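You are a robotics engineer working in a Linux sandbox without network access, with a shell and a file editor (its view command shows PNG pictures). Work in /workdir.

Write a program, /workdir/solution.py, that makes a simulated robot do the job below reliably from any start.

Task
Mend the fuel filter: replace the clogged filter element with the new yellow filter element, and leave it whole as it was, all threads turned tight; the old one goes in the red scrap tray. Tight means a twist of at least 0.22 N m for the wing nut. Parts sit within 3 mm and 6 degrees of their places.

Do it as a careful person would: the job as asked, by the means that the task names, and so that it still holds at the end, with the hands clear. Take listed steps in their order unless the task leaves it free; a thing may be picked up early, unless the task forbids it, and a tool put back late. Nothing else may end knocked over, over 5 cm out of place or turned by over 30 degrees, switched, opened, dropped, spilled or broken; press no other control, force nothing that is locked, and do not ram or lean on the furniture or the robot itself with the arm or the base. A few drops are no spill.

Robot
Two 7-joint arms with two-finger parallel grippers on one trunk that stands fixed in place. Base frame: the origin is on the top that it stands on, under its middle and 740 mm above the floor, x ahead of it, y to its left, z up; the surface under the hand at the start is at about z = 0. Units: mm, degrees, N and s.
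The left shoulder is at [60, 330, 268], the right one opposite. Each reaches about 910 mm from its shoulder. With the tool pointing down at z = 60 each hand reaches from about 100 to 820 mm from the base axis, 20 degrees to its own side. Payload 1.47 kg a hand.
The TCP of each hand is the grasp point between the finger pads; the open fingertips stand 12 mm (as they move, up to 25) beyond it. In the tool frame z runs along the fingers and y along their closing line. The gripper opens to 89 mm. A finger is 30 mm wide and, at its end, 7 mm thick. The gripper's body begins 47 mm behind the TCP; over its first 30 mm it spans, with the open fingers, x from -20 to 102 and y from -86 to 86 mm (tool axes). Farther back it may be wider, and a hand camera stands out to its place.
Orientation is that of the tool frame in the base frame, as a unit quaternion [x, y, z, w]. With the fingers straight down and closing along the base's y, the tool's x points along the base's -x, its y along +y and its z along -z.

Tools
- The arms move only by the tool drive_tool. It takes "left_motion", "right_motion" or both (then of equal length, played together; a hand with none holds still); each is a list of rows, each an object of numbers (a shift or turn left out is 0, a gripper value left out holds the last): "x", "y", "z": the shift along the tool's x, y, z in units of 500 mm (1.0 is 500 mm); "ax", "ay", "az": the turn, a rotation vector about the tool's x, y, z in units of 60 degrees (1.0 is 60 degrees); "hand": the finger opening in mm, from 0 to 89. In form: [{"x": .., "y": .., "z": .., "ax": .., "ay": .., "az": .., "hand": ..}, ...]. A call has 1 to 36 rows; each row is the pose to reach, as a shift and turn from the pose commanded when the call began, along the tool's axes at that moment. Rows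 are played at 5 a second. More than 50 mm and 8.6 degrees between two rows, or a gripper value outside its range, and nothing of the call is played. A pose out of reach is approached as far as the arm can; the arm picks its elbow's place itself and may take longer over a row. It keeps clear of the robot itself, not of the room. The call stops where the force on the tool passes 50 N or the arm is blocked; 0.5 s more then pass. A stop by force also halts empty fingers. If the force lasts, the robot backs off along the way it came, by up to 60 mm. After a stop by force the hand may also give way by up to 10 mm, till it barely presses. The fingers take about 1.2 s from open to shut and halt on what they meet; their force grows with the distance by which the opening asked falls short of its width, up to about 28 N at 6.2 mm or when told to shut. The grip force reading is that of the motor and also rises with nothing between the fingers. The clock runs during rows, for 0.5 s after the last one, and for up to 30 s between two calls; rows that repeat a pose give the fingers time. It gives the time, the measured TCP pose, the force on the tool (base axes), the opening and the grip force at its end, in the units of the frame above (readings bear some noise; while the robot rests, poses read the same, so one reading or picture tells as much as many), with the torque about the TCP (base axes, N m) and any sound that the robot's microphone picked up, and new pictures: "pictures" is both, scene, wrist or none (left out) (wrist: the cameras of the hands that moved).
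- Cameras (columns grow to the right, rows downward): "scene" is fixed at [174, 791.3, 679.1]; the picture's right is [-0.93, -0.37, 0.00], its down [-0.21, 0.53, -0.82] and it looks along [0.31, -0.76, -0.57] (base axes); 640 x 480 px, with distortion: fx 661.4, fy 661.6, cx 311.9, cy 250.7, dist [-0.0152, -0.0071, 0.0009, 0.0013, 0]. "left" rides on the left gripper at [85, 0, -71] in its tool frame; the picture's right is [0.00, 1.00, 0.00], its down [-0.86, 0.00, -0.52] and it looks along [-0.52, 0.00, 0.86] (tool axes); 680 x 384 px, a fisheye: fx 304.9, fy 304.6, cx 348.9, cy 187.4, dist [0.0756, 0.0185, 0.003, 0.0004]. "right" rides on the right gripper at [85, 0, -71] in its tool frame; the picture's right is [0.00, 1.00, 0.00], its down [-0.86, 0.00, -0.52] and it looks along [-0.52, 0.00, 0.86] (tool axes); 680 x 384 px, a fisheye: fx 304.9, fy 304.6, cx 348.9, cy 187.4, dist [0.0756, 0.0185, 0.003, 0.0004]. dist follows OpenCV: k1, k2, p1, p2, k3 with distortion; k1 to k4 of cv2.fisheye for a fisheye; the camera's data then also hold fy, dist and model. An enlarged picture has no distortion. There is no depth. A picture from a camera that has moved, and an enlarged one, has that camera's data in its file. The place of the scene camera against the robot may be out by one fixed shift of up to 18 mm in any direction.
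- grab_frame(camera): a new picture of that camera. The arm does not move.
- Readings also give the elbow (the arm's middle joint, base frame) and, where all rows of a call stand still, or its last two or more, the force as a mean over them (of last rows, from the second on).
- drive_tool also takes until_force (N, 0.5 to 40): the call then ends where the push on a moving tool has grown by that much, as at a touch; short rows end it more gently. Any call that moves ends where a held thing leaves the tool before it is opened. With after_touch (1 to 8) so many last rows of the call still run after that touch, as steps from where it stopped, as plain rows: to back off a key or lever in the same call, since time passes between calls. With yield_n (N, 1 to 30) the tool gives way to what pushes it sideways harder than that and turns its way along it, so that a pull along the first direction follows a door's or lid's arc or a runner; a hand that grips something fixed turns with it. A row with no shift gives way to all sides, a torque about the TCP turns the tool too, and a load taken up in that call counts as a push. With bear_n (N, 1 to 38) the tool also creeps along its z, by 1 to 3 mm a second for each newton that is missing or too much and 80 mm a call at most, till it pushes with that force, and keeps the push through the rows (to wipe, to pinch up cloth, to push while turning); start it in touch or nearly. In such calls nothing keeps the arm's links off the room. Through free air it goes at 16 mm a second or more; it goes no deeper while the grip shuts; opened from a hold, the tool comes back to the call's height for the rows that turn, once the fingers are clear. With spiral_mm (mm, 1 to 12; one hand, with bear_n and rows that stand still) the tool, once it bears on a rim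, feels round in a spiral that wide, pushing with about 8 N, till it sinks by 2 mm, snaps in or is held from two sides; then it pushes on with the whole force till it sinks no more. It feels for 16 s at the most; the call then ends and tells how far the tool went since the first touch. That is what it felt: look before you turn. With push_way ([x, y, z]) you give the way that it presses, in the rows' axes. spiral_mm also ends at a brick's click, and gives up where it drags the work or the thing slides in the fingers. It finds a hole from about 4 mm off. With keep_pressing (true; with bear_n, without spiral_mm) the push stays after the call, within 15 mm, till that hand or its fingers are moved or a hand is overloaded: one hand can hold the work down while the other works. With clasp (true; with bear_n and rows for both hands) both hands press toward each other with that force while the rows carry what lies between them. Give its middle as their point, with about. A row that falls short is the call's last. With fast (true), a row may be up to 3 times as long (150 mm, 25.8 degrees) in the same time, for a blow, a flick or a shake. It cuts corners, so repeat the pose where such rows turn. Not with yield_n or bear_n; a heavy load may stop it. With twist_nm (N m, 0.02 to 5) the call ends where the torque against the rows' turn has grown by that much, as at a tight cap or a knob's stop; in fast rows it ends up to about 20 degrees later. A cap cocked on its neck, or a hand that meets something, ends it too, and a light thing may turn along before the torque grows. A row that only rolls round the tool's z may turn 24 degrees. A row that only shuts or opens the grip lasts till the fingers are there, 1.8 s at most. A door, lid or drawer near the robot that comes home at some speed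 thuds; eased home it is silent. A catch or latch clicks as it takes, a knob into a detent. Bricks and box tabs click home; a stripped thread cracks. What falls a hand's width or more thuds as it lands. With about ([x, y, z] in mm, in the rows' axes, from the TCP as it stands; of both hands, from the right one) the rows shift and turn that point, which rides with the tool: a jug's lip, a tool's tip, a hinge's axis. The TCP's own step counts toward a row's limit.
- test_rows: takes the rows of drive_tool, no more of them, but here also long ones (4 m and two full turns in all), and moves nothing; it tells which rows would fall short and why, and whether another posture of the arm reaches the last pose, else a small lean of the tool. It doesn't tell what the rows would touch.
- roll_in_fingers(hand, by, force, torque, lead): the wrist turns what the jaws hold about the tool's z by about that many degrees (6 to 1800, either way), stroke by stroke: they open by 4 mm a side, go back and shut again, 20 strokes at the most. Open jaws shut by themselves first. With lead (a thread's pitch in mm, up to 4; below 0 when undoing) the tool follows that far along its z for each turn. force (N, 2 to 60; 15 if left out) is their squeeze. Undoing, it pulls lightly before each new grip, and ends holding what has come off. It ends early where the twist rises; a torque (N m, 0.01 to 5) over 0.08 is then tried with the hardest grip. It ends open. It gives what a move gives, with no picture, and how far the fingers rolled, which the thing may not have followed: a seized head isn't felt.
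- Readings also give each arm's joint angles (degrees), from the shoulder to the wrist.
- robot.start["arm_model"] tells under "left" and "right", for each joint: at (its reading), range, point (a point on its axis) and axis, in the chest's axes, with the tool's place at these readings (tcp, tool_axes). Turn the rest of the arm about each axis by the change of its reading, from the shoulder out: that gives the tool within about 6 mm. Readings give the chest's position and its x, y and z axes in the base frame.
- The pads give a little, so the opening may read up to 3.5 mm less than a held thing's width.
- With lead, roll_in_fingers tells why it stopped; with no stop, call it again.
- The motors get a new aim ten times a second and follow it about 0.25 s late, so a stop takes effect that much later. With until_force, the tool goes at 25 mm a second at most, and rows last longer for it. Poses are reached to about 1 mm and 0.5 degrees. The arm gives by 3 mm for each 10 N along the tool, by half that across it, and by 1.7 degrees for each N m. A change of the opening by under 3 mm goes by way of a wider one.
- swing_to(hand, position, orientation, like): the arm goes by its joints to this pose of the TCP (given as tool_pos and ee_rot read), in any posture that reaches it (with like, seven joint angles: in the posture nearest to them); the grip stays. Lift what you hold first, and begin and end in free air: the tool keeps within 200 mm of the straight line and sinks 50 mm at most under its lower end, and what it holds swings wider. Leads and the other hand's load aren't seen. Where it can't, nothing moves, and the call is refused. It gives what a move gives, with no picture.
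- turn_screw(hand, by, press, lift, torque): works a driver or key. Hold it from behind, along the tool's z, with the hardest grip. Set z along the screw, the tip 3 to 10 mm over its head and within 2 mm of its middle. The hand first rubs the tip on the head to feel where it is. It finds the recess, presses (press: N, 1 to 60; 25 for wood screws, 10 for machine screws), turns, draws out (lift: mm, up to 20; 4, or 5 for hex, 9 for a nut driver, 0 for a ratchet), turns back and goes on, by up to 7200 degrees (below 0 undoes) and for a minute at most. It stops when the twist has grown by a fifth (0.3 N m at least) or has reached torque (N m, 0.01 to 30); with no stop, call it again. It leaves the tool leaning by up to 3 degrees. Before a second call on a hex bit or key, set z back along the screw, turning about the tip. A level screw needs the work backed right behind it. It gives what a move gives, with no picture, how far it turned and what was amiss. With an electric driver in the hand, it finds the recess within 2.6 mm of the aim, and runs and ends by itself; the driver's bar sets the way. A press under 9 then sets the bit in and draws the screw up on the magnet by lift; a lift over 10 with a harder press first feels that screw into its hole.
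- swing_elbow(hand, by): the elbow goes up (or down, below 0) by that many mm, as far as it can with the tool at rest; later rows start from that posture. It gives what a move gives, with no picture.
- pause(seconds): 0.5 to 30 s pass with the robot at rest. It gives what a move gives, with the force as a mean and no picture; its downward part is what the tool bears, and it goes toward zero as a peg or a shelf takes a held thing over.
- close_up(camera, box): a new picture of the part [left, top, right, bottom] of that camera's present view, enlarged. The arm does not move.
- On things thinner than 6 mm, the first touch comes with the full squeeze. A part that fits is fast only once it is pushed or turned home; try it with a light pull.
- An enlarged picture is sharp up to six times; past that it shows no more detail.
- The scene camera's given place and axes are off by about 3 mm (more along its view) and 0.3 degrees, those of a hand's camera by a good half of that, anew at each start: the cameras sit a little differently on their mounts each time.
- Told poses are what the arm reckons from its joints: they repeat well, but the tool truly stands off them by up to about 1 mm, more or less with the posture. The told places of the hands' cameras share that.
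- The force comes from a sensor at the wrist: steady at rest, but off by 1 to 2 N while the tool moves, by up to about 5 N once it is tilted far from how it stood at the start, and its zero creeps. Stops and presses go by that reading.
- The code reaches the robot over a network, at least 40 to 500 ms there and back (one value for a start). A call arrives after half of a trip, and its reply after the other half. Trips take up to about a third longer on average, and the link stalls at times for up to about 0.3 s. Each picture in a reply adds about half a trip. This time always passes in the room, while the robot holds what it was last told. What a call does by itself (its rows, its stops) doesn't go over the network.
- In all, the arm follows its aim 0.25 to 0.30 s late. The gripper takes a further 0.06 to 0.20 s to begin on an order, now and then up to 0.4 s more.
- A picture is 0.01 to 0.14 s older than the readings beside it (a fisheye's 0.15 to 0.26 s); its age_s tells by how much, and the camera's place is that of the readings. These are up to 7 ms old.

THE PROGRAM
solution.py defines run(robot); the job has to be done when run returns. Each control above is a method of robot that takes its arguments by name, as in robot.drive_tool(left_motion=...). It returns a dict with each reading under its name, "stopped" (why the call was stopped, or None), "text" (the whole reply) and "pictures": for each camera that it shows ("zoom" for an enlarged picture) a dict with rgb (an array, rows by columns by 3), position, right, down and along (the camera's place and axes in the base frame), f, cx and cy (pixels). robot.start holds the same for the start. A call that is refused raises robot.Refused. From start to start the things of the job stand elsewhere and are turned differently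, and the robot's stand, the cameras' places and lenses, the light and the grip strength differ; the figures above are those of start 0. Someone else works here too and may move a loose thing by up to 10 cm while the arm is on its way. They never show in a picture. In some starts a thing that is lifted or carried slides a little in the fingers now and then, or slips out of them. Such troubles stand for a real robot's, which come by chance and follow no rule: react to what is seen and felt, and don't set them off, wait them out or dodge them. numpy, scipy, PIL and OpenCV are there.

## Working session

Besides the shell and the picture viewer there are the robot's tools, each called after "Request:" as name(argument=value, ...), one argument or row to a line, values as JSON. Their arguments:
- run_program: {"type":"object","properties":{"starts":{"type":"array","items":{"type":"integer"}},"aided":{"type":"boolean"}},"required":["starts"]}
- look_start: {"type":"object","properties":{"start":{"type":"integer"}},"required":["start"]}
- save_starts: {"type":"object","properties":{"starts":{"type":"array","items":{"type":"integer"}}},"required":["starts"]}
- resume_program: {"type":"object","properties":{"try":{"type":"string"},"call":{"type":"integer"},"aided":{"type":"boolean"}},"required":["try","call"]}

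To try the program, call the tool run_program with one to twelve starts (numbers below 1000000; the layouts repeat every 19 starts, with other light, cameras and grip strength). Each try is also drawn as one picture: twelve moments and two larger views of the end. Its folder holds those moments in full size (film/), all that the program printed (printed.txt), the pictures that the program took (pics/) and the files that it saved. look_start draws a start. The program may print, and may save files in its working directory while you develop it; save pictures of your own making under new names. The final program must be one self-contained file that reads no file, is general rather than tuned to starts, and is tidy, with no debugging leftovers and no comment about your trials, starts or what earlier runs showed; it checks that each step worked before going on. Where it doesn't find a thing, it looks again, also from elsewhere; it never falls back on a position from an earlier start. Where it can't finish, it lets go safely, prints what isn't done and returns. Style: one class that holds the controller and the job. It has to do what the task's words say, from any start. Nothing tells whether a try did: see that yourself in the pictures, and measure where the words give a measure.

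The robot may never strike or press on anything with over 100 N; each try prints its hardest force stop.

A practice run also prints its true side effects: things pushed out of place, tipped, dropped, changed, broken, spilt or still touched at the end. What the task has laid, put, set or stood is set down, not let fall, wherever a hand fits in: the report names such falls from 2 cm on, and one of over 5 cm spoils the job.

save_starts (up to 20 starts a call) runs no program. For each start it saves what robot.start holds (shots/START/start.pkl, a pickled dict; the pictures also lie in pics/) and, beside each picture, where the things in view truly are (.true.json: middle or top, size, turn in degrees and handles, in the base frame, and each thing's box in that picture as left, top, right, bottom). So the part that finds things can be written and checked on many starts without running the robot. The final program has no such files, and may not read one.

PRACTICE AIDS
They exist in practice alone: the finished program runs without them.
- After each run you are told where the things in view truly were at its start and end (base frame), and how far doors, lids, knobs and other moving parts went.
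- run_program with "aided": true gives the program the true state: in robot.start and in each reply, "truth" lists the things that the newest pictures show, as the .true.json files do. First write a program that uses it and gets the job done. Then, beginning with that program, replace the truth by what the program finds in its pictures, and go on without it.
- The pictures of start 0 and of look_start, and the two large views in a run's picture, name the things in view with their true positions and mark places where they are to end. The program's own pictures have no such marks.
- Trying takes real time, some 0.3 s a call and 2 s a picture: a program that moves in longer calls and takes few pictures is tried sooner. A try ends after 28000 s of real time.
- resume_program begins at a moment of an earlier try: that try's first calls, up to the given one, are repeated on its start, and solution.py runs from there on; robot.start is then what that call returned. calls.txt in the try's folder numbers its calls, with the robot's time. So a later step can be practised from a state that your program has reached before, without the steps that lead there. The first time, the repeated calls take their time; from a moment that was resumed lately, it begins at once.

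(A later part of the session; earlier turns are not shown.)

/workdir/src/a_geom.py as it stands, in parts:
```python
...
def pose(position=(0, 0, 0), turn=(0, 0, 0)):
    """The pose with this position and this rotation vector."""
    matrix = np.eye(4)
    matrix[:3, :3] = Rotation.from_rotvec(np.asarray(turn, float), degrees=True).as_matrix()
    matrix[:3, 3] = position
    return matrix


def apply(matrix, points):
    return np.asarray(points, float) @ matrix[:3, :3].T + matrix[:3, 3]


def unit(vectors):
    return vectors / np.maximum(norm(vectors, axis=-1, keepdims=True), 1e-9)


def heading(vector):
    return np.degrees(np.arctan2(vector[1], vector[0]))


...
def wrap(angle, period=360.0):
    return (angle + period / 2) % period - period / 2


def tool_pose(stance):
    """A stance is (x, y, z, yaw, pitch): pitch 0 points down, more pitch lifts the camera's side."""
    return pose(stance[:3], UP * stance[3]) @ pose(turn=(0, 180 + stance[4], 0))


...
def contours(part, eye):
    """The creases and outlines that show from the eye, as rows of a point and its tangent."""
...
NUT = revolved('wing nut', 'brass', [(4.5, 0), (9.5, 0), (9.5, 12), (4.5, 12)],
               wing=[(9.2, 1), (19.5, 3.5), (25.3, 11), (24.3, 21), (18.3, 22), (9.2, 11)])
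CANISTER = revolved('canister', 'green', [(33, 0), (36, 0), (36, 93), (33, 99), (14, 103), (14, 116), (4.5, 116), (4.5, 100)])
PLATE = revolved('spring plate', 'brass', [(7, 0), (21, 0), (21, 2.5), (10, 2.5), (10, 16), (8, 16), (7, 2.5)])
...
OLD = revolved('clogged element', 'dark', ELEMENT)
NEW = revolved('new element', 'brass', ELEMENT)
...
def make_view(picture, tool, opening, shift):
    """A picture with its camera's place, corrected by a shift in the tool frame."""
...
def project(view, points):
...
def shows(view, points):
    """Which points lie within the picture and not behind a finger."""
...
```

View /workdir/view/a.jpg

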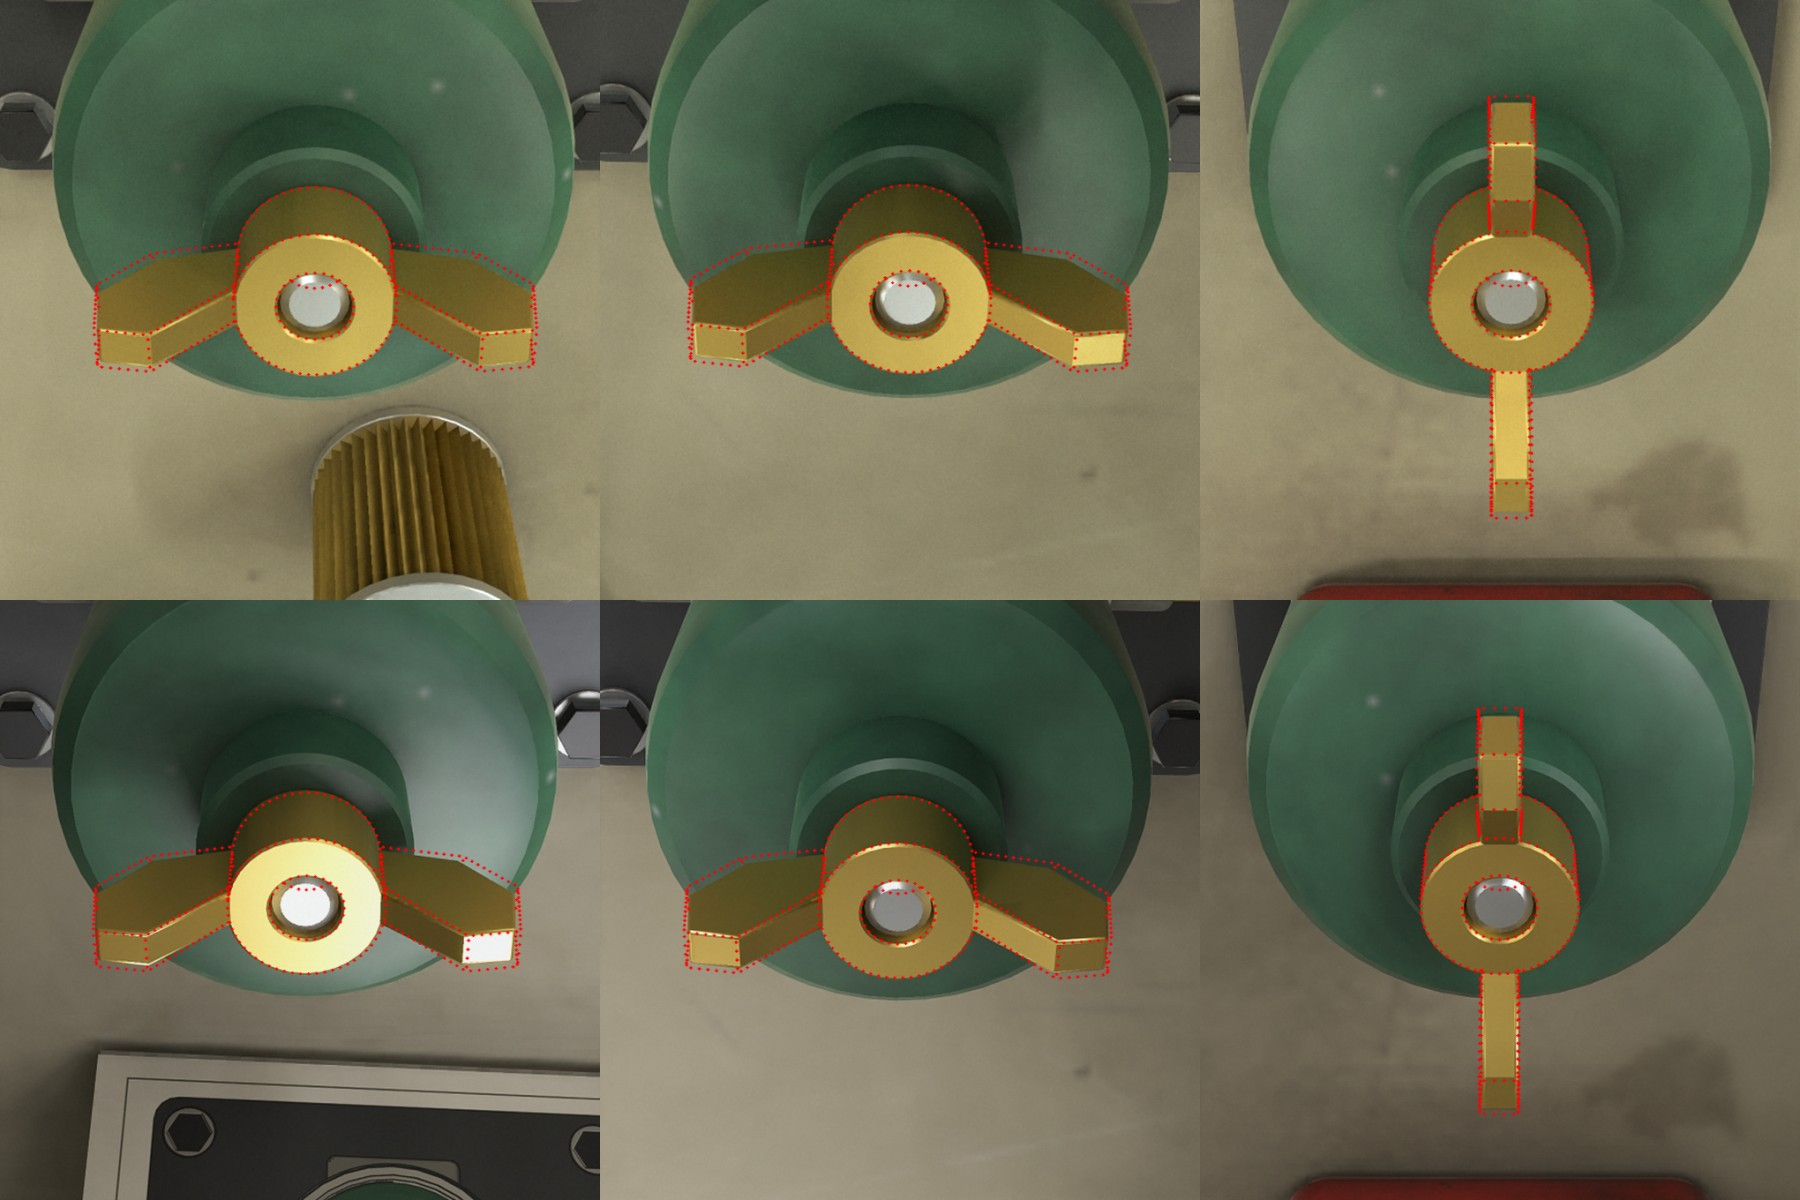

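```bash
cd /workdir && grep -h -E "SLID|PUT OFF" runs/*/printed.txt | head -40; grep -h "LOST" runs/*/printed.txt | cut -c1-100 | head -30; python3 - <<'E'
import pickle
for s in range(19):
    r=pickle.load(open('shots/%d/start.pkl'%s,'rb'))
    if s in(0,1,2,10): print(s,r['left_tool_pos'],r['left_joint angles'],r['right_tool_pos'],r['right_joint angles'])
for h in('left','right'):
    m=r['arm_model'][h]; print(h,[ (j['range']) for j in m['joints']] if 'joints' in m else m)
E
```

```text
SLID spring plate [0.6 0.2 0. ] 1
SLID spring plate [ 1.9 -0.2  0.3] 0
SLID filter canister [ 0.2  0.7 -1. ] 1
PUT OFF clogged filter element 2.3
SLID filter canister [-0.8  0.7 -0.3] 1
SLID filter canister [ 0.7 -0.1 -2.6] 0
SLID spring plate [ 1.  -0.5  0.2] 1
PUT OFF yellow filter element 65.2
SLID spring plate [0.4 0.2 0. ] 1
SLID spring plate [-2.9  0.  -4.6] 2
PUT OFF spring plate -3.8
SLID filter canister [ 0.3 -0.4 -4. ] 0
LOST wing nut [303.6, 79.4, 224.9] yaw 0.1 F [0.3, 0.2, 0.5] T [-0.03, 0.04, 0.01] w 0.0 stopped in 
LOST wing nut [300.6, 75.9, 225.3] yaw 0.2 F [-0.1, 0.5, 0.6] T [-0.01, 0.04, -0.01] w 0.0 stopped i
LOST yellow filter element [326.7, 237.6, 220.8] yaw 0.1 F [0.2, -0.1, 0.2] T [0.04, 0.02, -0.02] w 
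LOST yellow filter element [335.8, 233.3, 182.7] yaw 0.1 F [0.4, 0.0, 0.5] T [0.01, 0.01, -0.02] w 0
LOST yellow filter element [334.9, 239.0, 269.6] yaw -0.2 F [-0.3, -0.7, -0.7] T [0.11, -0.06, -0.02
LOST spring plate [285.4, -58.2, 224.9] yaw -0.0 F [0.1, 0.1, -0.2] T [-0.02, 0.0, 0.0] w 0.0
22.4 [(75, 0.2, -0.3, 0), (42, 0.7, 0.1, 0), (75, 0.1, -0.3, 0), (42, 0.8, -0.3, 0), (75, -0.4, -1.2
26.4 [(75, -0.3, -0.2, 0), (42, 2.0, 0.3, 0), (75, 1.0, -0.3, 0), (42, 0.2, 0.5, 0), (75, -0.3, 0.1,
28.0 [(75, 0.4, -0.1, 0), (42, -0.2, -0.3, 0), (75, 0.2, -4.0, 0), (42, -0.5, 0.1, 0), (75, 0.3, -7.
27.2 [(75, -0.2, 0.1, 0), (42, 0.9, 0.2, 0), (75, 'LOST'), (42, -1.0, 0.1, 0), (75, 0.5, -0.2, 0), (
27.2 [(75, 0.2, -0.1, 0), (42, 0.6, 0.0, 0), (75, -0.5, -0.5, 0), (42, 0.8, -34.7, 0), (75, 'LOST'),
0 [321.9, 332.6, 368.4] [60.7, -55.1, -31.8, 126.5, -26.3, 102.8, -145.0] [391.5, 9.0, 418.0] [39.8, 2.1, 6.0, 83.1, -0.3, 94.8, -134.2]
1 [322.3, 388.3, 471.9] [-56.1, -37.2, 22.6, 104.3, 14.4, 110.2, 147.5] [319.2, 25.9, 385.1] [48.6, -6.5, 4.9, 98.2, 0.6, 88.1, -126.5]
2 [350.7, 174.9, 403.5] [69.0, -31.5, -27.4, 112.8, -14.0, 95.6, -136.1] [382.0, -84.3, 407.4] [43.7, -12.2, -5.3, 100.3, -1.1, 91.9, -141.6]
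10 [358.8, 385.2, 375.0] [-53.0, -38.9, 27.2, 121.7, 16.7, 93.7, 149.9] [390.5, -29.5, 446.5] [36.0, -1.5, 6.1, 82.4, 0.1, 99.1, -137.9]
left {'at': [68.41, -46.79, -24.65, 115.97, -18.53, 107.2, -134.68], 'range': [[-175.0, 175.0], [-116.0, 118.0], [-175.0, 175.0], [-3.0, 181.0], [-175.0, 175.0], [-95.0, 178.0], [-175.0, 175.0]], 'point': [[60.0, 330.0, 0.0], [60.0, 330.0, 0.0], [-18.6, 528.6, 200.6], [13.8, 506.2, 235.4], [246.2, 306.5, 406.9], [246.2, 306.5, 406.9], [299.6, 252.5, 309.9]], 'axis': [[0.0, 0.0, -1.0], [0.9298, 0.368, 0.0], [0.2682, -0.6777, -0.6847], [0.7399, 0.6, -0.304], [-0.672, 0.6789, -0.2957], [0.7108, 0.7034, -0.0004], [0.0003, 0.0003, 1.0]], 'slides': [False, False, False, False, False, False, False], 'tcp': [299.6, 252.4, 160.1], 'tool_axes': [[-1.0, -0.0003, 0.0003], [-0.0003, 1.0, -0.0003], [-0.0003, -0.0003, -1.0]]}
right {'at': [36.71, -2.67, 5.52, 87.16, 0.25, 95.49, -137.73], 'range': [[-175.0, 175.0], [-116.0, 118.0], [-175.0, 175.0], [-3.0, 181.0], [-175.0, 175.0], [-95.0, 178.0], [-175.0, 175.0]], 'point': [[60.0, -330.0, 0.0], [60.0, -330.0, 0.0], [49.1, -338.2, 292.7], [87.9, -302.9, 295.2], [334.5, -78.4, 405.1], [334.5, -78.4, 405.1], [390.8, -27.3, 308.1]], 'axis': [[0.0, 0.0, 1.0], [-0.5977, 0.8017, 0.0], [-0.0373, -0.0278, 0.9989], [-0.672, 0.7405, -0.0045], [0.7368, 0.6693, 0.0957], [-0.6724, 0.7402, -0.0001], [0.0, -0.0001, -1.0]], 'slides': [False, False, False, False, False, False, False], 'tcp': [390.8, -27.3, 158.3], 'tool_axes': [[-1.0, 0.0004, 0.0], [0.0004, 1.0, -0.0001], [0.0, -0.0001, -1.0]]}
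```

```bash
cd /workdir && cat > dev_base.py <<'E'
import pickle
NAMES={'wing nut':NUT,'filter canister':CANISTER,'spring plate':PLATE,'clogged filter element':OLD,'yellow filter element':NEW}
class D:
    def __init__(s, robot):
        s.robot=robot; s.truth={}; s.log=[]; s.note(robot.start)
        s.aim={h:s.tool(h) for h in('left','right')}; s.stance={h:s.read(h,0) for h in('left','right')}
        s.wide={h:make_view(robot.start['pictures'][h],s.tool(h),89,np.zeros(3)) for h in('left','right')}
    def note(s,r):
        if 'left_tool_pos' in r: s.last=r
        for o in r.get('truth') or (): s.truth[o['name']]=o
        return r
    def tool(s,h):
        T=pose(s.last[h+'_tool_pos']); T[:3,:3]=Rotation.from_quat(s.last[h+'_ee_rot']).as_matrix(); return T
    def read(s,h,yaw):
        T=s.tool(h); return np.r_[T[:3,3], yaw+wrap(heading(T[:,1])-90-yaw), np.degrees(np.arctan2(T[2,0],-T[2,2]))]
    def w(s,h): return s.last[h+'_gripper_width']
    def rows(s,h,stances):
        out=[]; prev=np.zeros(3)
        for st in stances:
            M=inv(s.aim[h])@tool_pose(st); r=Rotation.from_matrix(M[:3,:3]).as_rotvec(degrees=True)
            prev=min((r,r-360*unit(r)),key=lambda v:norm(v-prev))
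            out.append(dict(zip(('x','y','z','ax','ay','az'),map(float,np.r_[M[:3,3]/500,prev/60]))))
        return out
    def drive(s,h,rows,**k):
        r=s.note(s.robot.drive_tool(**{h+'_motion':rows},**k)); w=rows[-1]
        A=s.aim[h]@pose([w.get(a,0)*500 for a in 'xyz'],[w.get(a,0)*60 for a in('ax','ay','az')]); T=s.tool(h)
        if r['stopped'] or 'bear_n' in k or norm((A-T)[:3,3])>5: A=T; s.stance[h]=s.read(h,s.stance[h][3])
        elif norm(r[h+'_ft_force'])<1.2:
            M=inv(A)@T; A=A@pose(0.2*M[:3,3],0.2*Rotation.from_matrix(M[:3,:3]).as_rotvec(degrees=True))
        s.aim[h]=A; return r
    def go(s,h,goal,step=40,hand=None,**k):
        a=s.stance[h]; goal=np.array(goal,float); d=goal-a
        n=max(1,int(np.ceil(max(norm(d[:3])/step,norm(d[3:])/7.5)))); path=[a+d*(i+1)/n for i in range(n)]
        for i in range(0,n,22):
            rows=s.rows(h,path[i:i+22]); s.stance[h]=path[i:i+22][-1]
            if hand is not None: rows[0]['hand']=hand
            r=s.drive(h,rows,**k)
            if r['stopped']: break
        return r
    def can(s,h,*goals):
        a=s.stance[h]; path=[]
        for g in goals:
            g=np.array(g,float); n=int(max(1,np.ceil(norm((g-a)[3:])/45))); path+=[a+(g-a)*(i+1)/n for i in range(n)]; a=g
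        return 'every row is in reach' in s.robot.test_rows(**{h+'_motion':s.rows(h,path)})['text']
    def grip(s,h,w): return s.drive(h,[{'hand':w}])
    def keep(s,tag,p,h):
        p=dict(p); p['rgb']=cv2.imencode('.jpg',p['rgb'],[cv2.IMWRITE_JPEG_QUALITY,97,cv2.IMWRITE_JPEG_SAMPLING_FACTOR,cv2.IMWRITE_JPEG_SAMPLING_FACTOR_444])[1]
        s.log.append(dict(tag=tag,pic=p,truth=dict(s.truth),hand=h,tool=s.tool(h),w=s.w(h)))
    def look(s,tag,h):
        p=s.note(s.robot.grab_frame(camera=h))['pictures'][h]; s.keep(tag,p,h); return p
    def zoom(s,tag,h,P,half):
        v=s.wide[h]; Q=apply(v.tool@inv(s.tool(h)),P); u=project(v,Q); k=half*v.focal[0]/norm(Q-v.eye); H,W=v.rgb.shape[:2]
        box=[int(b) for b in(max(0,u[0]-k),max(0,u[1]-k),min(W,u[0]+k),min(H,u[1]+k))]
        try: s.keep(tag,s.note(s.robot.close_up(camera=h,box=box))['pictures']['zoom'],h)
        except s.robot.Refused as e: print('refused',box,str(e)[:80])
    def show(s,h,tag=''):
        r=s.last; print(tag,s.read(h,s.stance[h][3]).round(1),'F',r.get(h+'_mean force',r[h+'_ft_force']),'T',r[h+'_wrist_torque'],'w',s.w(h),*[l[:150] for l in r['text'].split('\n') if not l.startswith(('left_','right_','time','chest')) and 'joints allow' not in l])
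    def foot(s,name):
        o=s.truth[name]; return np.array([*o['centre'][:2],o['foot_top_z'][0]],float)
    def save(s): pickle.dump(s.log,open('log.pkl','wb'))
    def unscrew(s,F):
        h='right'
        s.go(h,[*F,215,-90,0],hand=66); s.go(h,[*F,193,-90,0],step=20)
        s.grip(h,0); s.go(h,[*F,192.7,0,0])
        for i in range(16):
            s.drive(h,[{'hand':64}]+[{'az':3*k/8} for k in range(1,9)]+[{'az':3,'hand':0}]+[{'az':3-3*k/8,'z':-0.625*k/8/500} for k in range(1,9)])
            s.stance[h]=s.stance[h]+[0,0,0.625,0,0]
            if s.last['stopped']: s.show(h,'stroke')
            if i<10: continue
            here=s.stance[h].copy()
            r=s.go(h,here+[0,0,8,0,0],step=1,until_force=4)
            if not r['stopped']: break
            s.show(h,'pull %d'%i); s.go(h,here)
        print('strokes',i+1)
E
cat > x1.py <<'E'
GR={'wing nut':(27,45,19),'filter canister':(88,89,72),'spring plate':(30,45,20),'clogged filter element':(75,80,56),'yellow filter element':(75,80,56)}
def run(robot):
    s=D(robot); h='right'; rng=np.random.default_rng(int(abs(robot.start['left_tool_pos'][0]*10+robot.start['pictures']['left']['f']*100)))
    F=s.foot('wing nut')[:2]
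    try:
        for hand,st,like in(('left',[300,380,400,0,15],[55,-55,-30,120,-25,105,-145]),('right',[300,-140,400,0,15],[35,-15,5,105,0,95,-140])):
            T=tool_pose(st)
            try:
                s.note(robot.swing_to(hand=hand,position=list(map(float,st[:3])),orientation=list(map(float,Rotation.from_matrix(T[:3,:3]).as_quat())),like=like))
                s.aim[hand]=s.tool(hand); s.stance[hand]=s.read(hand,0); print(hand,s.last[hand+'_joint angles'],s.stance[hand].round(1))
            except robot.Refused as e: print('swing refused',str(e)[:200]); s.go(hand,st)
        s.look('survey','left'); s.look('survey',h); s.go('left',[250,480,400,0,0]); s.look('survey','left')
        s.go(h,[*F,330,0,0]); s.look('survey',h)
        for y,z in((0,270),(0,203),(-90,203),(-179,203),(-179,270),(-90,270)):
            s.go(h,[*F,z,y,0]); s.zoom('cal',h,[*F,172],40)
        s.unscrew(F)
        for name,part in NAMES.items():
            up,op,wd=GR[name]
            for k in range(3):
                if name!='wing nut' or k:
                    p=s.foot(name); yaw=wrap(s.truth[name]['yaw'],180) if part is NUT else 0
                    if yaw>40: yaw-=180
                    z=max(s.stance[h][2],290)
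                    if not s.can(h,[*p[:2],z,yaw,0],[*p[:2],p[2]+up,yaw,0]): print('no reach',name); break
                    s.go(h,[*s.stance[h][:2],z,s.stance[h][3],0]); s.go(h,[*p[:2],z,yaw,0],hand=op); s.go(h,[*p[:2],p[2]+part.height+75,yaw,0])
                    s.zoom('hover '+name,h,p+part.middle,part.size*0.6); p=s.foot(name)
                    r=s.go(h,[*p[:2],p[2]+up,yaw,0],step=15,until_force=10)
                    if r['stopped']: print('blocked',name); s.go(h,[*p[:2],z,yaw,0]); break
                    s.zoom('around '+name,h,p+part.middle,part.size*0.6); s.grip(h,0)
                top=np.r_[F,192+up,0,0]
                s.go(h,np.r_[s.stance[h][:2],top[2],s.stance[h][3:]]); s.go(h,top)
                s.zoom('held '+name,h,np.r_[F,192+part.height*0.7],part.size*0.6)
                if s.w(h)>5:
                    a=np.radians(rng.choice([-150,-120,-60,150,60] if k else [-150,-120,-60])+rng.uniform(-15,15)); d=np.array([np.cos(a),np.sin(a)]); t=rng.uniform(15,170)
                    g=np.r_[F+d*min(t,110),top[2:]]; s.go(h,g)
                    if t>110: s.go(h,np.r_[F+d*t,top[2]-(t-110)*2.5,0,0])
                    s.drive(h,[{'hand':min(89,wd+8)}]); at=s.stance[h].copy()
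                else: at=s.stance[h].copy(); t=-1
                s.go(h,[*at[:2],330,0,0],hand=89); s.truth.pop(name,None); s.look('search '+name,h)
                if name not in s.truth:
                    s.go(h,[F[0]-40,F[1]-100,380,0,20]); s.look('search '+name,h); s.go(h,[F[0]-40,F[1]-100,380,0,0])
                if name not in s.truth: s.note(robot.grab_frame(camera='scene'))
                if name not in s.truth: print(name,'GONE'); break
                o=s.truth[name]; c=np.array(o['centre']); print(name[:12],'at',(at[:2]-F).round(),'z',round(at[2]-up),'->',(c[:2]-F).round(),'foot',o['foot_top_z'][0],'tilt',o['tilt'])
                for yaw in(0,-90,-179):
                    g=[*c[:2],260 if c[0]<400 else 330,yaw,0]
                    if norm(c[:2]-F)<130: g[2]=280
                    if s.can(h,g): s.go(h,g); s.zoom('fallen '+name,h,c,part.size*0.5+30)
                s.go(h,[*s.stance[h][:2],300,0,0])
                far=np.abs(c[:2]-F)-(61,82)
                if o['tilt']>3 or o['foot_top_z'][0]>1 or far.max()<(50 if part.radius>26 else 35): break
                if any(norm(s.foot(n)[:2]-c[:2])<110 for n in NAMES if n!=name and n in s.truth and norm(s.foot(n)[:2]-F)>5) or (np.abs(c[:2]-F+(0,285))-(65,85)).max()<60: break
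            if name in s.truth and norm(s.foot(name)[:2]-F)<8 and part is not NEW: print('still on stud'); 
    except Exception as e:
        import traceback; traceback.print_exc()
    s.save()
E
cat > mk.sh <<'E'
#!/bin/sh
cat src/a_geom.py dev_base.py $1 > solution.py && python3 -m py_compile solution.py
E
./mk.sh x1.py; df -h . | tail -1; du -sh runs
```

```text
/dev/vda        252G  2.1G   80G   3% /
679M	runs
```

Request:
run_program(
  starts=[1,7,9,10,11,15,16,18],
  aided=true,
)

```text
start 1: the program ran to its end; ended at 253 s after 162 calls; force stops 0; side effects: filter element old was dropped, not set down; picture: runs/013_start1/film.png
truly, at the start (base frame, mm): yellow filter element middle [187.0, 198.0, 36.0], turned -138.0 degrees; filter canister middle [305.0, 180.0, 108.0], turned -90.0 degrees; wing nut middle [305.0, 180.0, 177.0], turned -90.0 degrees; red scrap tray top [305.0, -105.0, 4.0], turned -90.0 degrees; scrap tray middle [305.0, -105.0, 18.0], turned -90.0 degrees; leaflet middle [513.0, 220.0, 133.0], turned -80.0 degrees
truly, at the end (base frame, mm): yellow filter element middle [106.0, 123.0, 28.0], turned -75.0 degrees; spring plate middle [205.0, 151.0, 9.0], turned 62.0 degrees; filter canister middle [134.0, -91.0, 36.0], turned -46.0 degrees; wing nut middle [132.0, -1.0, 11.0], turned 57.0 degrees; clogged filter element middle [379.0, 19.0, 28.0], turned 55.0 degrees; red scrap tray top [305.0, -105.0, 4.0], turned -90.0 degrees; scrap tray middle [305.0, -105.0, 18.0], turned -90.0 degrees
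left [59.9, -46.3, -38.2, 112.4, -21.1, 118.7, -154.1] [ 2.997e+02  3.801e+02  4.000e+02 -1.000e-01  1.490e+01]
right [33.8, -21.1, -1.7, 108.3, 7.8, 105.0, -146.7] [ 299.5 -140.   399.6   -0.    14.7]
pull 10 [3.045e+02 1.803e+02 1.991e+02 1.000e-01 3.000e-01] F [0.0, 0.4, 0.2] T [-0.02, 0.02, 0.03] w 18.9 stopped in row 3 (right hand): the force on the tool changed by as much as was asked; the commanded pose now lies on the row's line, as far along as t
strokes 12
wing nut at [-11. -21.] z 192 -> [-10. -22.] foot 152.0 tilt 0
filter canis at [-19. -57.] z 192 -> [-158. -284.] foot -4.0 tilt 90
spring plate at [-60. -57.] z 192 -> [-106.  -28.] foot 0.0 tilt 180
clogged filt at [ 26. -95.] z 192 -> [  74. -161.] foot -1.0 tilt 90
yellow filte at [-136.  -40.] z 113 -> [-199.  -57.] foot -10.0 tilt 90

start 7: the program ran to its end; ended at 219 s after 138 calls; force stops 0; side effects: filter element old was dropped, not set down; picture: runs/013_start7/film.png
truly, at the start (base frame, mm): yellow filter element middle [168.0, 243.0, 36.0], turned 1.0 degrees; filter canister middle [255.0, 30.0, 108.0], turned -90.0 degrees; wing nut middle [255.0, 30.0, 177.0], turned -90.0 degrees; red scrap tray top [255.0, -255.0, 4.0], turned -90.0 degrees; leaflet middle [550.0, 80.0, 133.0], turned -75.0 degrees
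truly, at the end (base frame, mm): yellow filter element middle [168.0, 243.0, 36.0], turned 1.0 degrees; spring plate middle [335.0, -49.0, 13.0], turned -34.0 degrees; filter canister middle [157.0, -89.0, 58.0], turned -93.0 degrees; wing nut middle [163.0, -79.0, 11.0], turned -2.0 degrees; clogged filter element middle [-104.0, 162.0, 28.0], turned -29.0 degrees; red scrap tray top [255.0, -255.0, 4.0], turned -90.0 degrees
left [60.5, -47.1, -38.5, 112.6, -21.2, 118.7, -153.6] [ 2.996e+02  3.807e+02  3.992e+02 -1.000e-01  1.470e+01]
right [33.7, -20.9, -1.6, 108.1, 7.6, 105.2, -146.5] [ 299.6 -140.1  400.    -0.    14.8]
pull 10 [ 2.553e+02  3.000e+01  1.998e+02  1.000e-01 -1.000e-01] F [0.0, -0.3, 0.0] T [0.01, 0.02, 0.02] w 18.8 stopped in row 4 (right hand): the force on the tool changed by as much as was asked; the commanded pose now lies on the row's line, as far along as t
strokes 12
wing nut at [ -89. -108.] z 116 -> [ -91. -109.] foot 0.0 tilt 0
filter canis at [ -96. -115.] z 93 -> [ -96. -114.] foot 0.0 tilt 0
spring plate at [ 23. -63.] z 192 -> [ 80. -79.] foot -13.0 tilt 127
clogged filt at [-26. -36.] z 192 -> [-289.   92.] foot -8.0 tilt 90
no reach yellow filter element

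start 9: the program ran to its end; ended at 233 s after 132 calls; force stops 0; side effects: filter canister on the floor; filter element old was dropped, not set down; picture: runs/013_start9/film.png
truly, at the start (base frame, mm): yellow filter element middle [344.0, 364.0, 36.0], turned -103.0 degrees; filter canister middle [305.0, 130.0, 108.0], turned -90.0 degrees; wing nut middle [305.0, 130.0, 177.0], turned -90.0 degrees; red scrap tray top [305.0, -155.0, 4.0], turned -90.0 degrees; leaflet middle [605.0, 213.0, 133.0], turned -80.0 degrees; scrap tray middle [305.0, -155.0, 18.0], turned -90.0 degrees
truly, at the end (base frame, mm): yellow filter element middle [344.0, 364.0, 36.0], turned -103.0 degrees; spring plate middle [249.0, 76.0, 23.0], turned -154.0 degrees; filter canister middle [-825.0, 154.0, -704.0], turned 69.0 degrees; wing nut middle [215.0, 105.0, 11.0], turned 167.0 degrees; clogged filter element middle [544.0, -56.0, 28.0], turned -174.0 degrees; red scrap tray top [305.0, -155.0, 4.0], turned -90.0 degrees; leaflet middle [605.0, 213.0, 133.0], turned -80.0 degrees; work gloves middle [633.0, -292.0, 13.0], turned -78.0 degrees; scrap tray middle [305.0, -155.0, 18.0], turned -90.0 degrees
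left [59.1, -46.0, -38.0, 112.5, -20.8, 118.4, -154.9] [ 2.999e+02  3.803e+02  4.001e+02 -2.000e-01  1.480e+01]
right [33.4, -20.9, -1.3, 108.0, 7.6, 105.2, -146.5] [ 2.998e+02 -1.400e+02  4.008e+02 -1.000e-01  1.470e+01]
pull 10 [ 3.065e+02  1.298e+02  1.989e+02  1.000e-01 -3.000e-01] F [1.2, -2.5, 0.3] T [-0.06, -0.09, 0.0] w 18.9 stopped in row 4 (right hand): the force on the tool changed by as much as was asked; the commanded pose now lies on the row's line, as far along as t
pull 11 [ 3.071e+02  1.297e+02  2.018e+02 -2.000e-01  1.000e-01] F [0.6, 0.1, 0.1] T [0.06, -0.11, 0.01] w 18.9 stopped in row 4 (right hand): the force on the tool changed by as much as was asked; the commanded pose now lies on the row's line, as far along as t
strokes 13
wing nut at [-89. -27.] z 192 -> [-90. -25.] foot 0.0 tilt 0
filter canis at [-88. -27.] z 192 -> [-1124.    39.] foot -753.0 tilt 90
spring plate at [-37. -69.] z 192 -> [-56. -54.] foot -2.0 tilt 127
clogged filt at [ 25. -47.] z 192 -> [ 235. -186.] foot -4.0 tilt 90
no reach yellow filter element

start 10: the program ran to its end; ended at 325 s after 218 calls; force stops 0; side effects: filter element old was dropped, not set down; picture: runs/013_start10/film.png
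truly, at the start (base frame, mm): yellow filter element middle [291.0, 302.0, 36.0], turned 160.0 degrees; filter canister middle [305.0, 130.0, 108.0], turned -90.0 degrees; wing nut middle [305.0, 130.0, 177.0], turned -90.0 degrees; red scrap tray top [305.0, -155.0, 4.0], turned -90.0 degrees; leaflet middle [541.0, 380.0, 133.0], turned -71.0 degrees
truly, at the end (base frame, mm): yellow filter element middle [291.0, 302.0, 36.0], turned 160.0 degrees; spring plate middle [412.0, 15.0, 9.0], turned -70.0 degrees; filter canister middle [301.0, -18.0, 36.0], turned 80.0 degrees; wing nut middle [78.0, -10.0, 9.0], turned -61.0 degrees; clogged filter element middle [197.0, 7.0, 28.0], turned 111.0 degrees; red scrap tray top [305.0, -156.0, 4.0], turned -90.0 degrees; scrap tray middle [305.0, -156.0, 18.0], turned -90.0 degrees; leaflet middle [541.0, 380.0, 133.0], turned -71.0 degrees
left [59.5, -46.0, -38.2, 112.4, -20.7, 118.6, -154.3] [299.7 380.1 400.1   0.   15.1]
right [32.2, -20.8, -0.5, 107.9, 7.9, 105.4, -147.2] [ 3.002e+02 -1.407e+02  4.001e+02  2.000e-01  1.480e+01]
pull 10 [ 3.047e+02  1.301e+02  1.990e+02  0.000e+00 -2.000e-01] F [-0.4, -0.2, 0.1] T [-0.01, 0.0, 0.02] w 18.6 stopped in row 3 (right hand): the force on the tool changed by as much as was asked; the commanded pose now lies on the row's line, as far along as t
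strokes 12
wing nut at [-24. -21.] z 192 -> [-227. -140.] foot -7.0 tilt 90
filter canis at [ 33. -37.] z 192 -> [  -6. -159.] foot -3.0 tilt 90
spring plate at [-111.  -47.] z 164 -> [-116.  -54.] foot 0.0 tilt 0
spring plate at [-108. -122.] z 60 -> [-107. -109.] foot 0.0 tilt 0
spring plate at [ 107. -114.] z 75 -> [ 107. -115.] foot 0.0 tilt 0
clogged filt at [ -81. -108.] z 130 -> [-121.  -23.] foot 0.0 tilt 0
clogged filt at [-70. -32.] z 192 -> [-108. -123.] foot -2.0 tilt 90
no reach yellow filter element

start 11: the program ran to its end; ended at 172 s after 99 calls; force stops 0; side effects: none; picture: runs/013_start11/film.png
truly, at the start (base frame, mm): yellow filter element middle [209.0, 266.0, 36.0], turned -102.0 degrees; filter canister middle [305.0, -20.0, 108.0], turned -90.0 degrees; wing nut middle [305.0, -20.0, 177.0], turned -90.0 degrees; red scrap tray top [305.0, -305.0, 4.0], turned -90.0 degrees; leaflet middle [536.0, -24.0, 133.0], turned -92.0 degrees; scrap tray middle [305.0, -305.0, 18.0], turned -90.0 degrees
truly, at the end (base frame, mm): yellow filter element middle [209.0, 266.0, 36.0], turned -102.0 degrees; filter canister middle [310.0, -27.0, 135.0], turned -74.0 degrees; wing nut middle [384.0, -104.0, 11.0], turned -1.0 degrees; clogged filter element middle [305.0, -20.0, 95.0], turned -80.0 degrees; red scrap tray top [305.0, -305.0, 4.0], turned -90.0 degrees; leaflet middle [536.0, -24.0, 133.0], turned -92.0 degrees; scrap tray middle [305.0, -305.0, 18.0], turned -90.0 degrees
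left [59.2, -45.7, -38.1, 112.4, -20.5, 118.5, -154.4] [3.000e+02 3.788e+02 3.999e+02 1.000e-01 1.490e+01]
right [33.6, -20.9, -1.4, 108.0, 7.4, 105.2, -146.5] [ 299.7 -140.3  400.     0.    14.6]
pull 10 [ 3.050e+02 -1.970e+01  1.996e+02 -1.000e-01 -0.000e+00] F [0.1, -0.2, -0.4] T [0.01, 0.01, 0.0] w 18.7 stopped in row 4 (right hand): the force on the tool changed by as much as was asked; the commanded pose now lies on the row's line, as far along as t
strokes 12
wing nut at [ 78. -86.] z 177 -> [ 79. -84.] foot 0.0 tilt 0
filter canis at [  9. -24.] z 192 -> [ 5. -8.] foot 68.0 tilt 14
blocked spring plate
still on stud
blocked clogged filter element
still on stud
no reach yellow filter element

start 15: the program ran to its end; ended at 256 s after 154 calls; force stops 0; side effects: filter element old was dropped, not set down; picture: runs/013_start15/film.png
truly, at the start (base frame, mm): yellow filter element middle [190.0, 181.0, 36.0], turned -143.0 degrees; filter canister middle [255.0, 30.0, 108.0], turned -90.0 degrees; wing nut middle [255.0, 30.0, 177.0], turned -90.0 degrees; red scrap tray top [255.0, -255.0, 4.0], turned -90.0 degrees; leaflet middle [492.0, 180.0, 133.0], turned -81.0 degrees; scrap tray middle [255.0, -255.0, 18.0], turned -90.0 degrees
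truly, at the end (base frame, mm): yellow filter element middle [244.0, 184.0, 28.0], turned 157.0 degrees; spring plate middle [310.0, -122.0, 9.0], turned -90.0 degrees; filter canister middle [148.0, -19.0, 58.0], turned -90.0 degrees; wing nut middle [219.0, -69.0, 11.0], turned 1.0 degrees; clogged filter element middle [14.0, 220.0, 28.0], turned 139.0 degrees; red scrap tray top [255.0, -255.0, 4.0], turned -90.0 degrees; leaflet middle [492.0, 180.0, 133.0], turned -81.0 degrees
left [65.8, -49.9, -39.8, 112.0, -23.0, 120.6, -149.4] [300.1 380.4 399.8   0.   14.8]
right [33.2, -20.8, -1.4, 107.9, 7.8, 105.4, -146.9] [ 2.997e+02 -1.402e+02  4.000e+02  1.000e-01  1.510e+01]
pull 10 [254.7  30.  199.5   0.5  -0. ] F [-0.7, 0.3, 0.0] T [0.0, -0.01, 0.02] w 18.9 stopped in row 3 (right hand): the force on the tool changed by as much as was asked; the commanded pose now lies on the row's line, as far along as t
strokes 12
wing nut at [ 23. -61.] z 192 -> [-36. -99.] foot 0.0 tilt 0
filter canis at [-107.  -49.] z 172 -> [-107.  -49.] foot 0.0 tilt 0
spring plate at [  55. -151.] z 65 -> [  55. -152.] foot 0.0 tilt 0
clogged filt at [-90. -31.] z 192 -> [-241.  190.] foot -12.0 tilt 90
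yellow filte at [-1. -1.] z 192 -> [-11. 154.] foot -4.0 tilt 90

start 16: the program ran to its end; ended at 280 s after 191 calls; force stops 0; side effects: filter element old was dropped, not set down; picture: runs/013_start16/film.png
truly, at the start (base frame, mm): yellow filter element middle [223.0, 166.0, 36.0], turned 90.0 degrees; filter canister middle [255.0, 30.0, 108.0], turned -90.0 degrees; wing nut middle [255.0, 30.0, 177.0], turned -90.0 degrees; red scrap tray top [255.0, -255.0, 4.0], turned -90.0 degrees; leaflet middle [542.0, 233.0, 133.0], turned -86.0 degrees; scrap tray middle [255.0, -255.0, 18.0], turned -90.0 degrees
truly, at the end (base frame, mm): yellow filter element middle [341.0, -82.0, 36.0], turned 90.0 degrees; spring plate middle [310.0, -120.0, 9.0], turned -94.0 degrees; filter canister middle [148.0, -29.0, 58.0], turned -90.0 degrees; wing nut middle [103.0, 94.0, 9.0], turned -118.0 degrees; clogged filter element middle [239.0, -128.0, 27.0], turned 113.0 degrees; red scrap tray top [255.0, -255.0, 4.0], turned -90.0 degrees; scrap tray middle [255.0, -255.0, 18.0], turned -90.0 degrees; leaflet middle [542.0, 233.0, 133.0], turned -86.0 degrees
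left [59.3, -45.7, -38.1, 112.4, -20.6, 118.4, -154.6] [ 3.002e+02  3.788e+02  4.000e+02 -1.000e-01  1.490e+01]
right [33.6, -21.0, -1.6, 108.2, 7.7, 105.1, -146.6] [ 299.4 -140.4  399.8   -0.    14.8]
pull 10 [ 2.549e+02  3.000e+01  1.993e+02 -2.000e-01  1.000e-01] F [0.1, -0.2, -0.1] T [0.0, 0.02, 0.01] w 18.7 stopped in row 3 (right hand): the force on the tool changed by as much as was asked; the commanded pose now lies on the row's line, as far along as t
strokes 12
wing nut at [-107.  -31.] z 189 -> [-107.  -30.] foot 0.0 tilt 0
wing nut at [-39. -59.] z 192 -> [-152.   64.] foot -7.0 tilt 90
filter canis at [-107.  -59.] z 163 -> [-107.  -59.] foot 0.0 tilt 0
spring plate at [  59. -149.] z 67 -> [  55. -150.] foot 0.0 tilt 0
clogged filt at [-37. -37.] z 192 -> [ -16. -158.] foot -7.0 tilt 90
yellow filte at [  85. -113.] z 113 -> [  86. -112.] foot 0.0 tilt 0

start 18: the program ran to its end; ended at 284 s after 176 calls; force stops 0; side effects: filter element old is still touched; filter element old was dropped, not set down; filter element was dropped, not set down; filter canister was dropped, not set down; picture: runs/013_start18/film.png
truly, at the start (base frame, mm): yellow filter element middle [370.0, 169.0, 36.0], turned 45.0 degrees; filter canister middle [255.0, 130.0, 108.0], turned -90.0 degrees; wing nut middle [255.0, 130.0, 177.0], turned -90.0 degrees; red scrap tray top [255.0, -155.0, 4.0], turned -90.0 degrees; leaflet middle [586.0, 279.0, 133.0], turned -85.0 degrees
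truly, at the end (base frame, mm): yellow filter element middle [311.0, -32.0, 28.0], turned 3.0 degrees; spring plate middle [209.0, 28.0, 13.0], turned 93.0 degrees; filter canister middle [-20.0, 176.0, 54.0], turned -136.0 degrees; wing nut middle [455.0, 18.0, 9.0], turned 29.0 degrees; clogged filter element middle [122.0, 251.0, 28.0], turned -69.0 degrees; red scrap tray top [255.0, -155.0, 4.0], turned -90.0 degrees; scrap tray middle [255.0, -155.0, 18.0], turned -90.0 degrees
left [65.7, -49.8, -39.9, 112.0, -22.9, 120.6, -149.8] [ 3.000e+02  3.808e+02  3.995e+02 -3.000e-01  1.490e+01]
right [32.9, -20.7, -1.1, 107.9, 7.8, 105.4, -146.5] [ 3.000e+02 -1.402e+02  4.000e+02 -3.000e-01  1.490e+01]
pull 10 [255.4 130.  199.    0.3  -0. ] F [0.6, -1.4, 0.0] T [0.05, -0.01, 0.04] w 18.8 stopped in row 3 (right hand): the force on the tool changed by as much as was asked; the commanded pose now lies on the row's line, as far along as t
strokes 12
wing nut at [ 10. -27.] z 192 -> [ 200. -112.] foot -6.0 tilt 129
filter canis at [-120.  -87.] z 96 -> [-119.  -88.] foot 0.0 tilt 0
filter canis at [-76. -57.] z 192 -> [-275.   46.] foot -21.0 tilt 142
spring plate at [-50. -84.] z 192 -> [ -46. -102.] foot -11.0 tilt 127
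clogged filt at [-50. -26.] z 192 -> [-133.  121.] foot -11.0 tilt 90
yellow filte at [ 52. -94.] z 192 -> [  56. -162.] foot -11.0 tilt 90
```

```bash
cd /workdir && cat > dl.py <<'E'
import pickle,time,sys,glob
import os
for f in ('a_geom','b_find'):
    if os.path.exists('src/%s.py'%f): exec(open('src/%s.py'%f).read())
PART={'wing nut':NUT,'filter canister':CANISTER,'spring plate':PLATE,'clogged filter element':OLD,'yellow filter element':NEW}
X,Y,Z=np.eye(3)
def load(run): return pickle.load(open('runs/%s/log.pkl'%run,'rb'))
def V(e,shift=np.zeros(3)):
    p=dict(e['pic']); p['position']=np.array(p['position'],float)
    if p['rgb'].ndim<3: p['rgb']=cv2.imdecode(p['rgb'],1)
    return make_view(p,e['tool'],e['w'],shift)
def tp(o): return pose([*o['centre'][:2],o['foot_top_z'][0]],UP*o['yaw'])
def draw(part,place,v,col=(0,0,255),im=None,k=1):
    if im is None: im=cv2.resize(v.rgb[:,:,::-1],None,fx=k,fy=k,interpolation=cv2.INTER_CUBIC).copy()
    e=contours(part,apply(inv(place),v.eye)); P=apply(place,e[:,:3]); P=P[shows(v,P)]
    for u in project(v,P): cv2.circle(im,tuple(np.rint((u*k+(k-1)/2)*8).astype(int)),9,col,-1,cv2.LINE_AA,3)
    return im
def txt(im,t): cv2.putText(im,t,(5,22),0,0.7,(0,255,255),2); return im
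def mont(ims,cols,sz=None,name='view/a.jpg'):
    sz=sz or ims[0].shape[1]; out=[]
    ims=[cv2.resize(i,None,fx=sz/i.shape[1],fy=sz/i.shape[1],interpolation=cv2.INTER_AREA) for i in ims]
    for i in range(0,len(ims),cols):
        r=ims[i:i+cols]; o=np.zeros((max(x.shape[0] for x in r),sz*cols,3),np.uint8)
        for j,x in enumerate(r): o[:x.shape[0],j*sz:j*sz+x.shape[1]]=x[:,:sz]
        out.append(o)
    cv2.imwrite(name,np.vstack(out),[cv2.IMWRITE_JPEG_QUALITY,90])
R13=['013_start%d'%s for s in (1,7,9,10,11,15,16,18)]
E
python3 - <<'E'
exec(open('dl.py').read())
ims=[]
for r in R13:
    L=load(r); ims+=[V(e).rgb[:,:,::-1] for e in [e for e in L if e['tag']=='survey'][:2]]
mont(ims,4,480)
E
```

```text
(no output)
```

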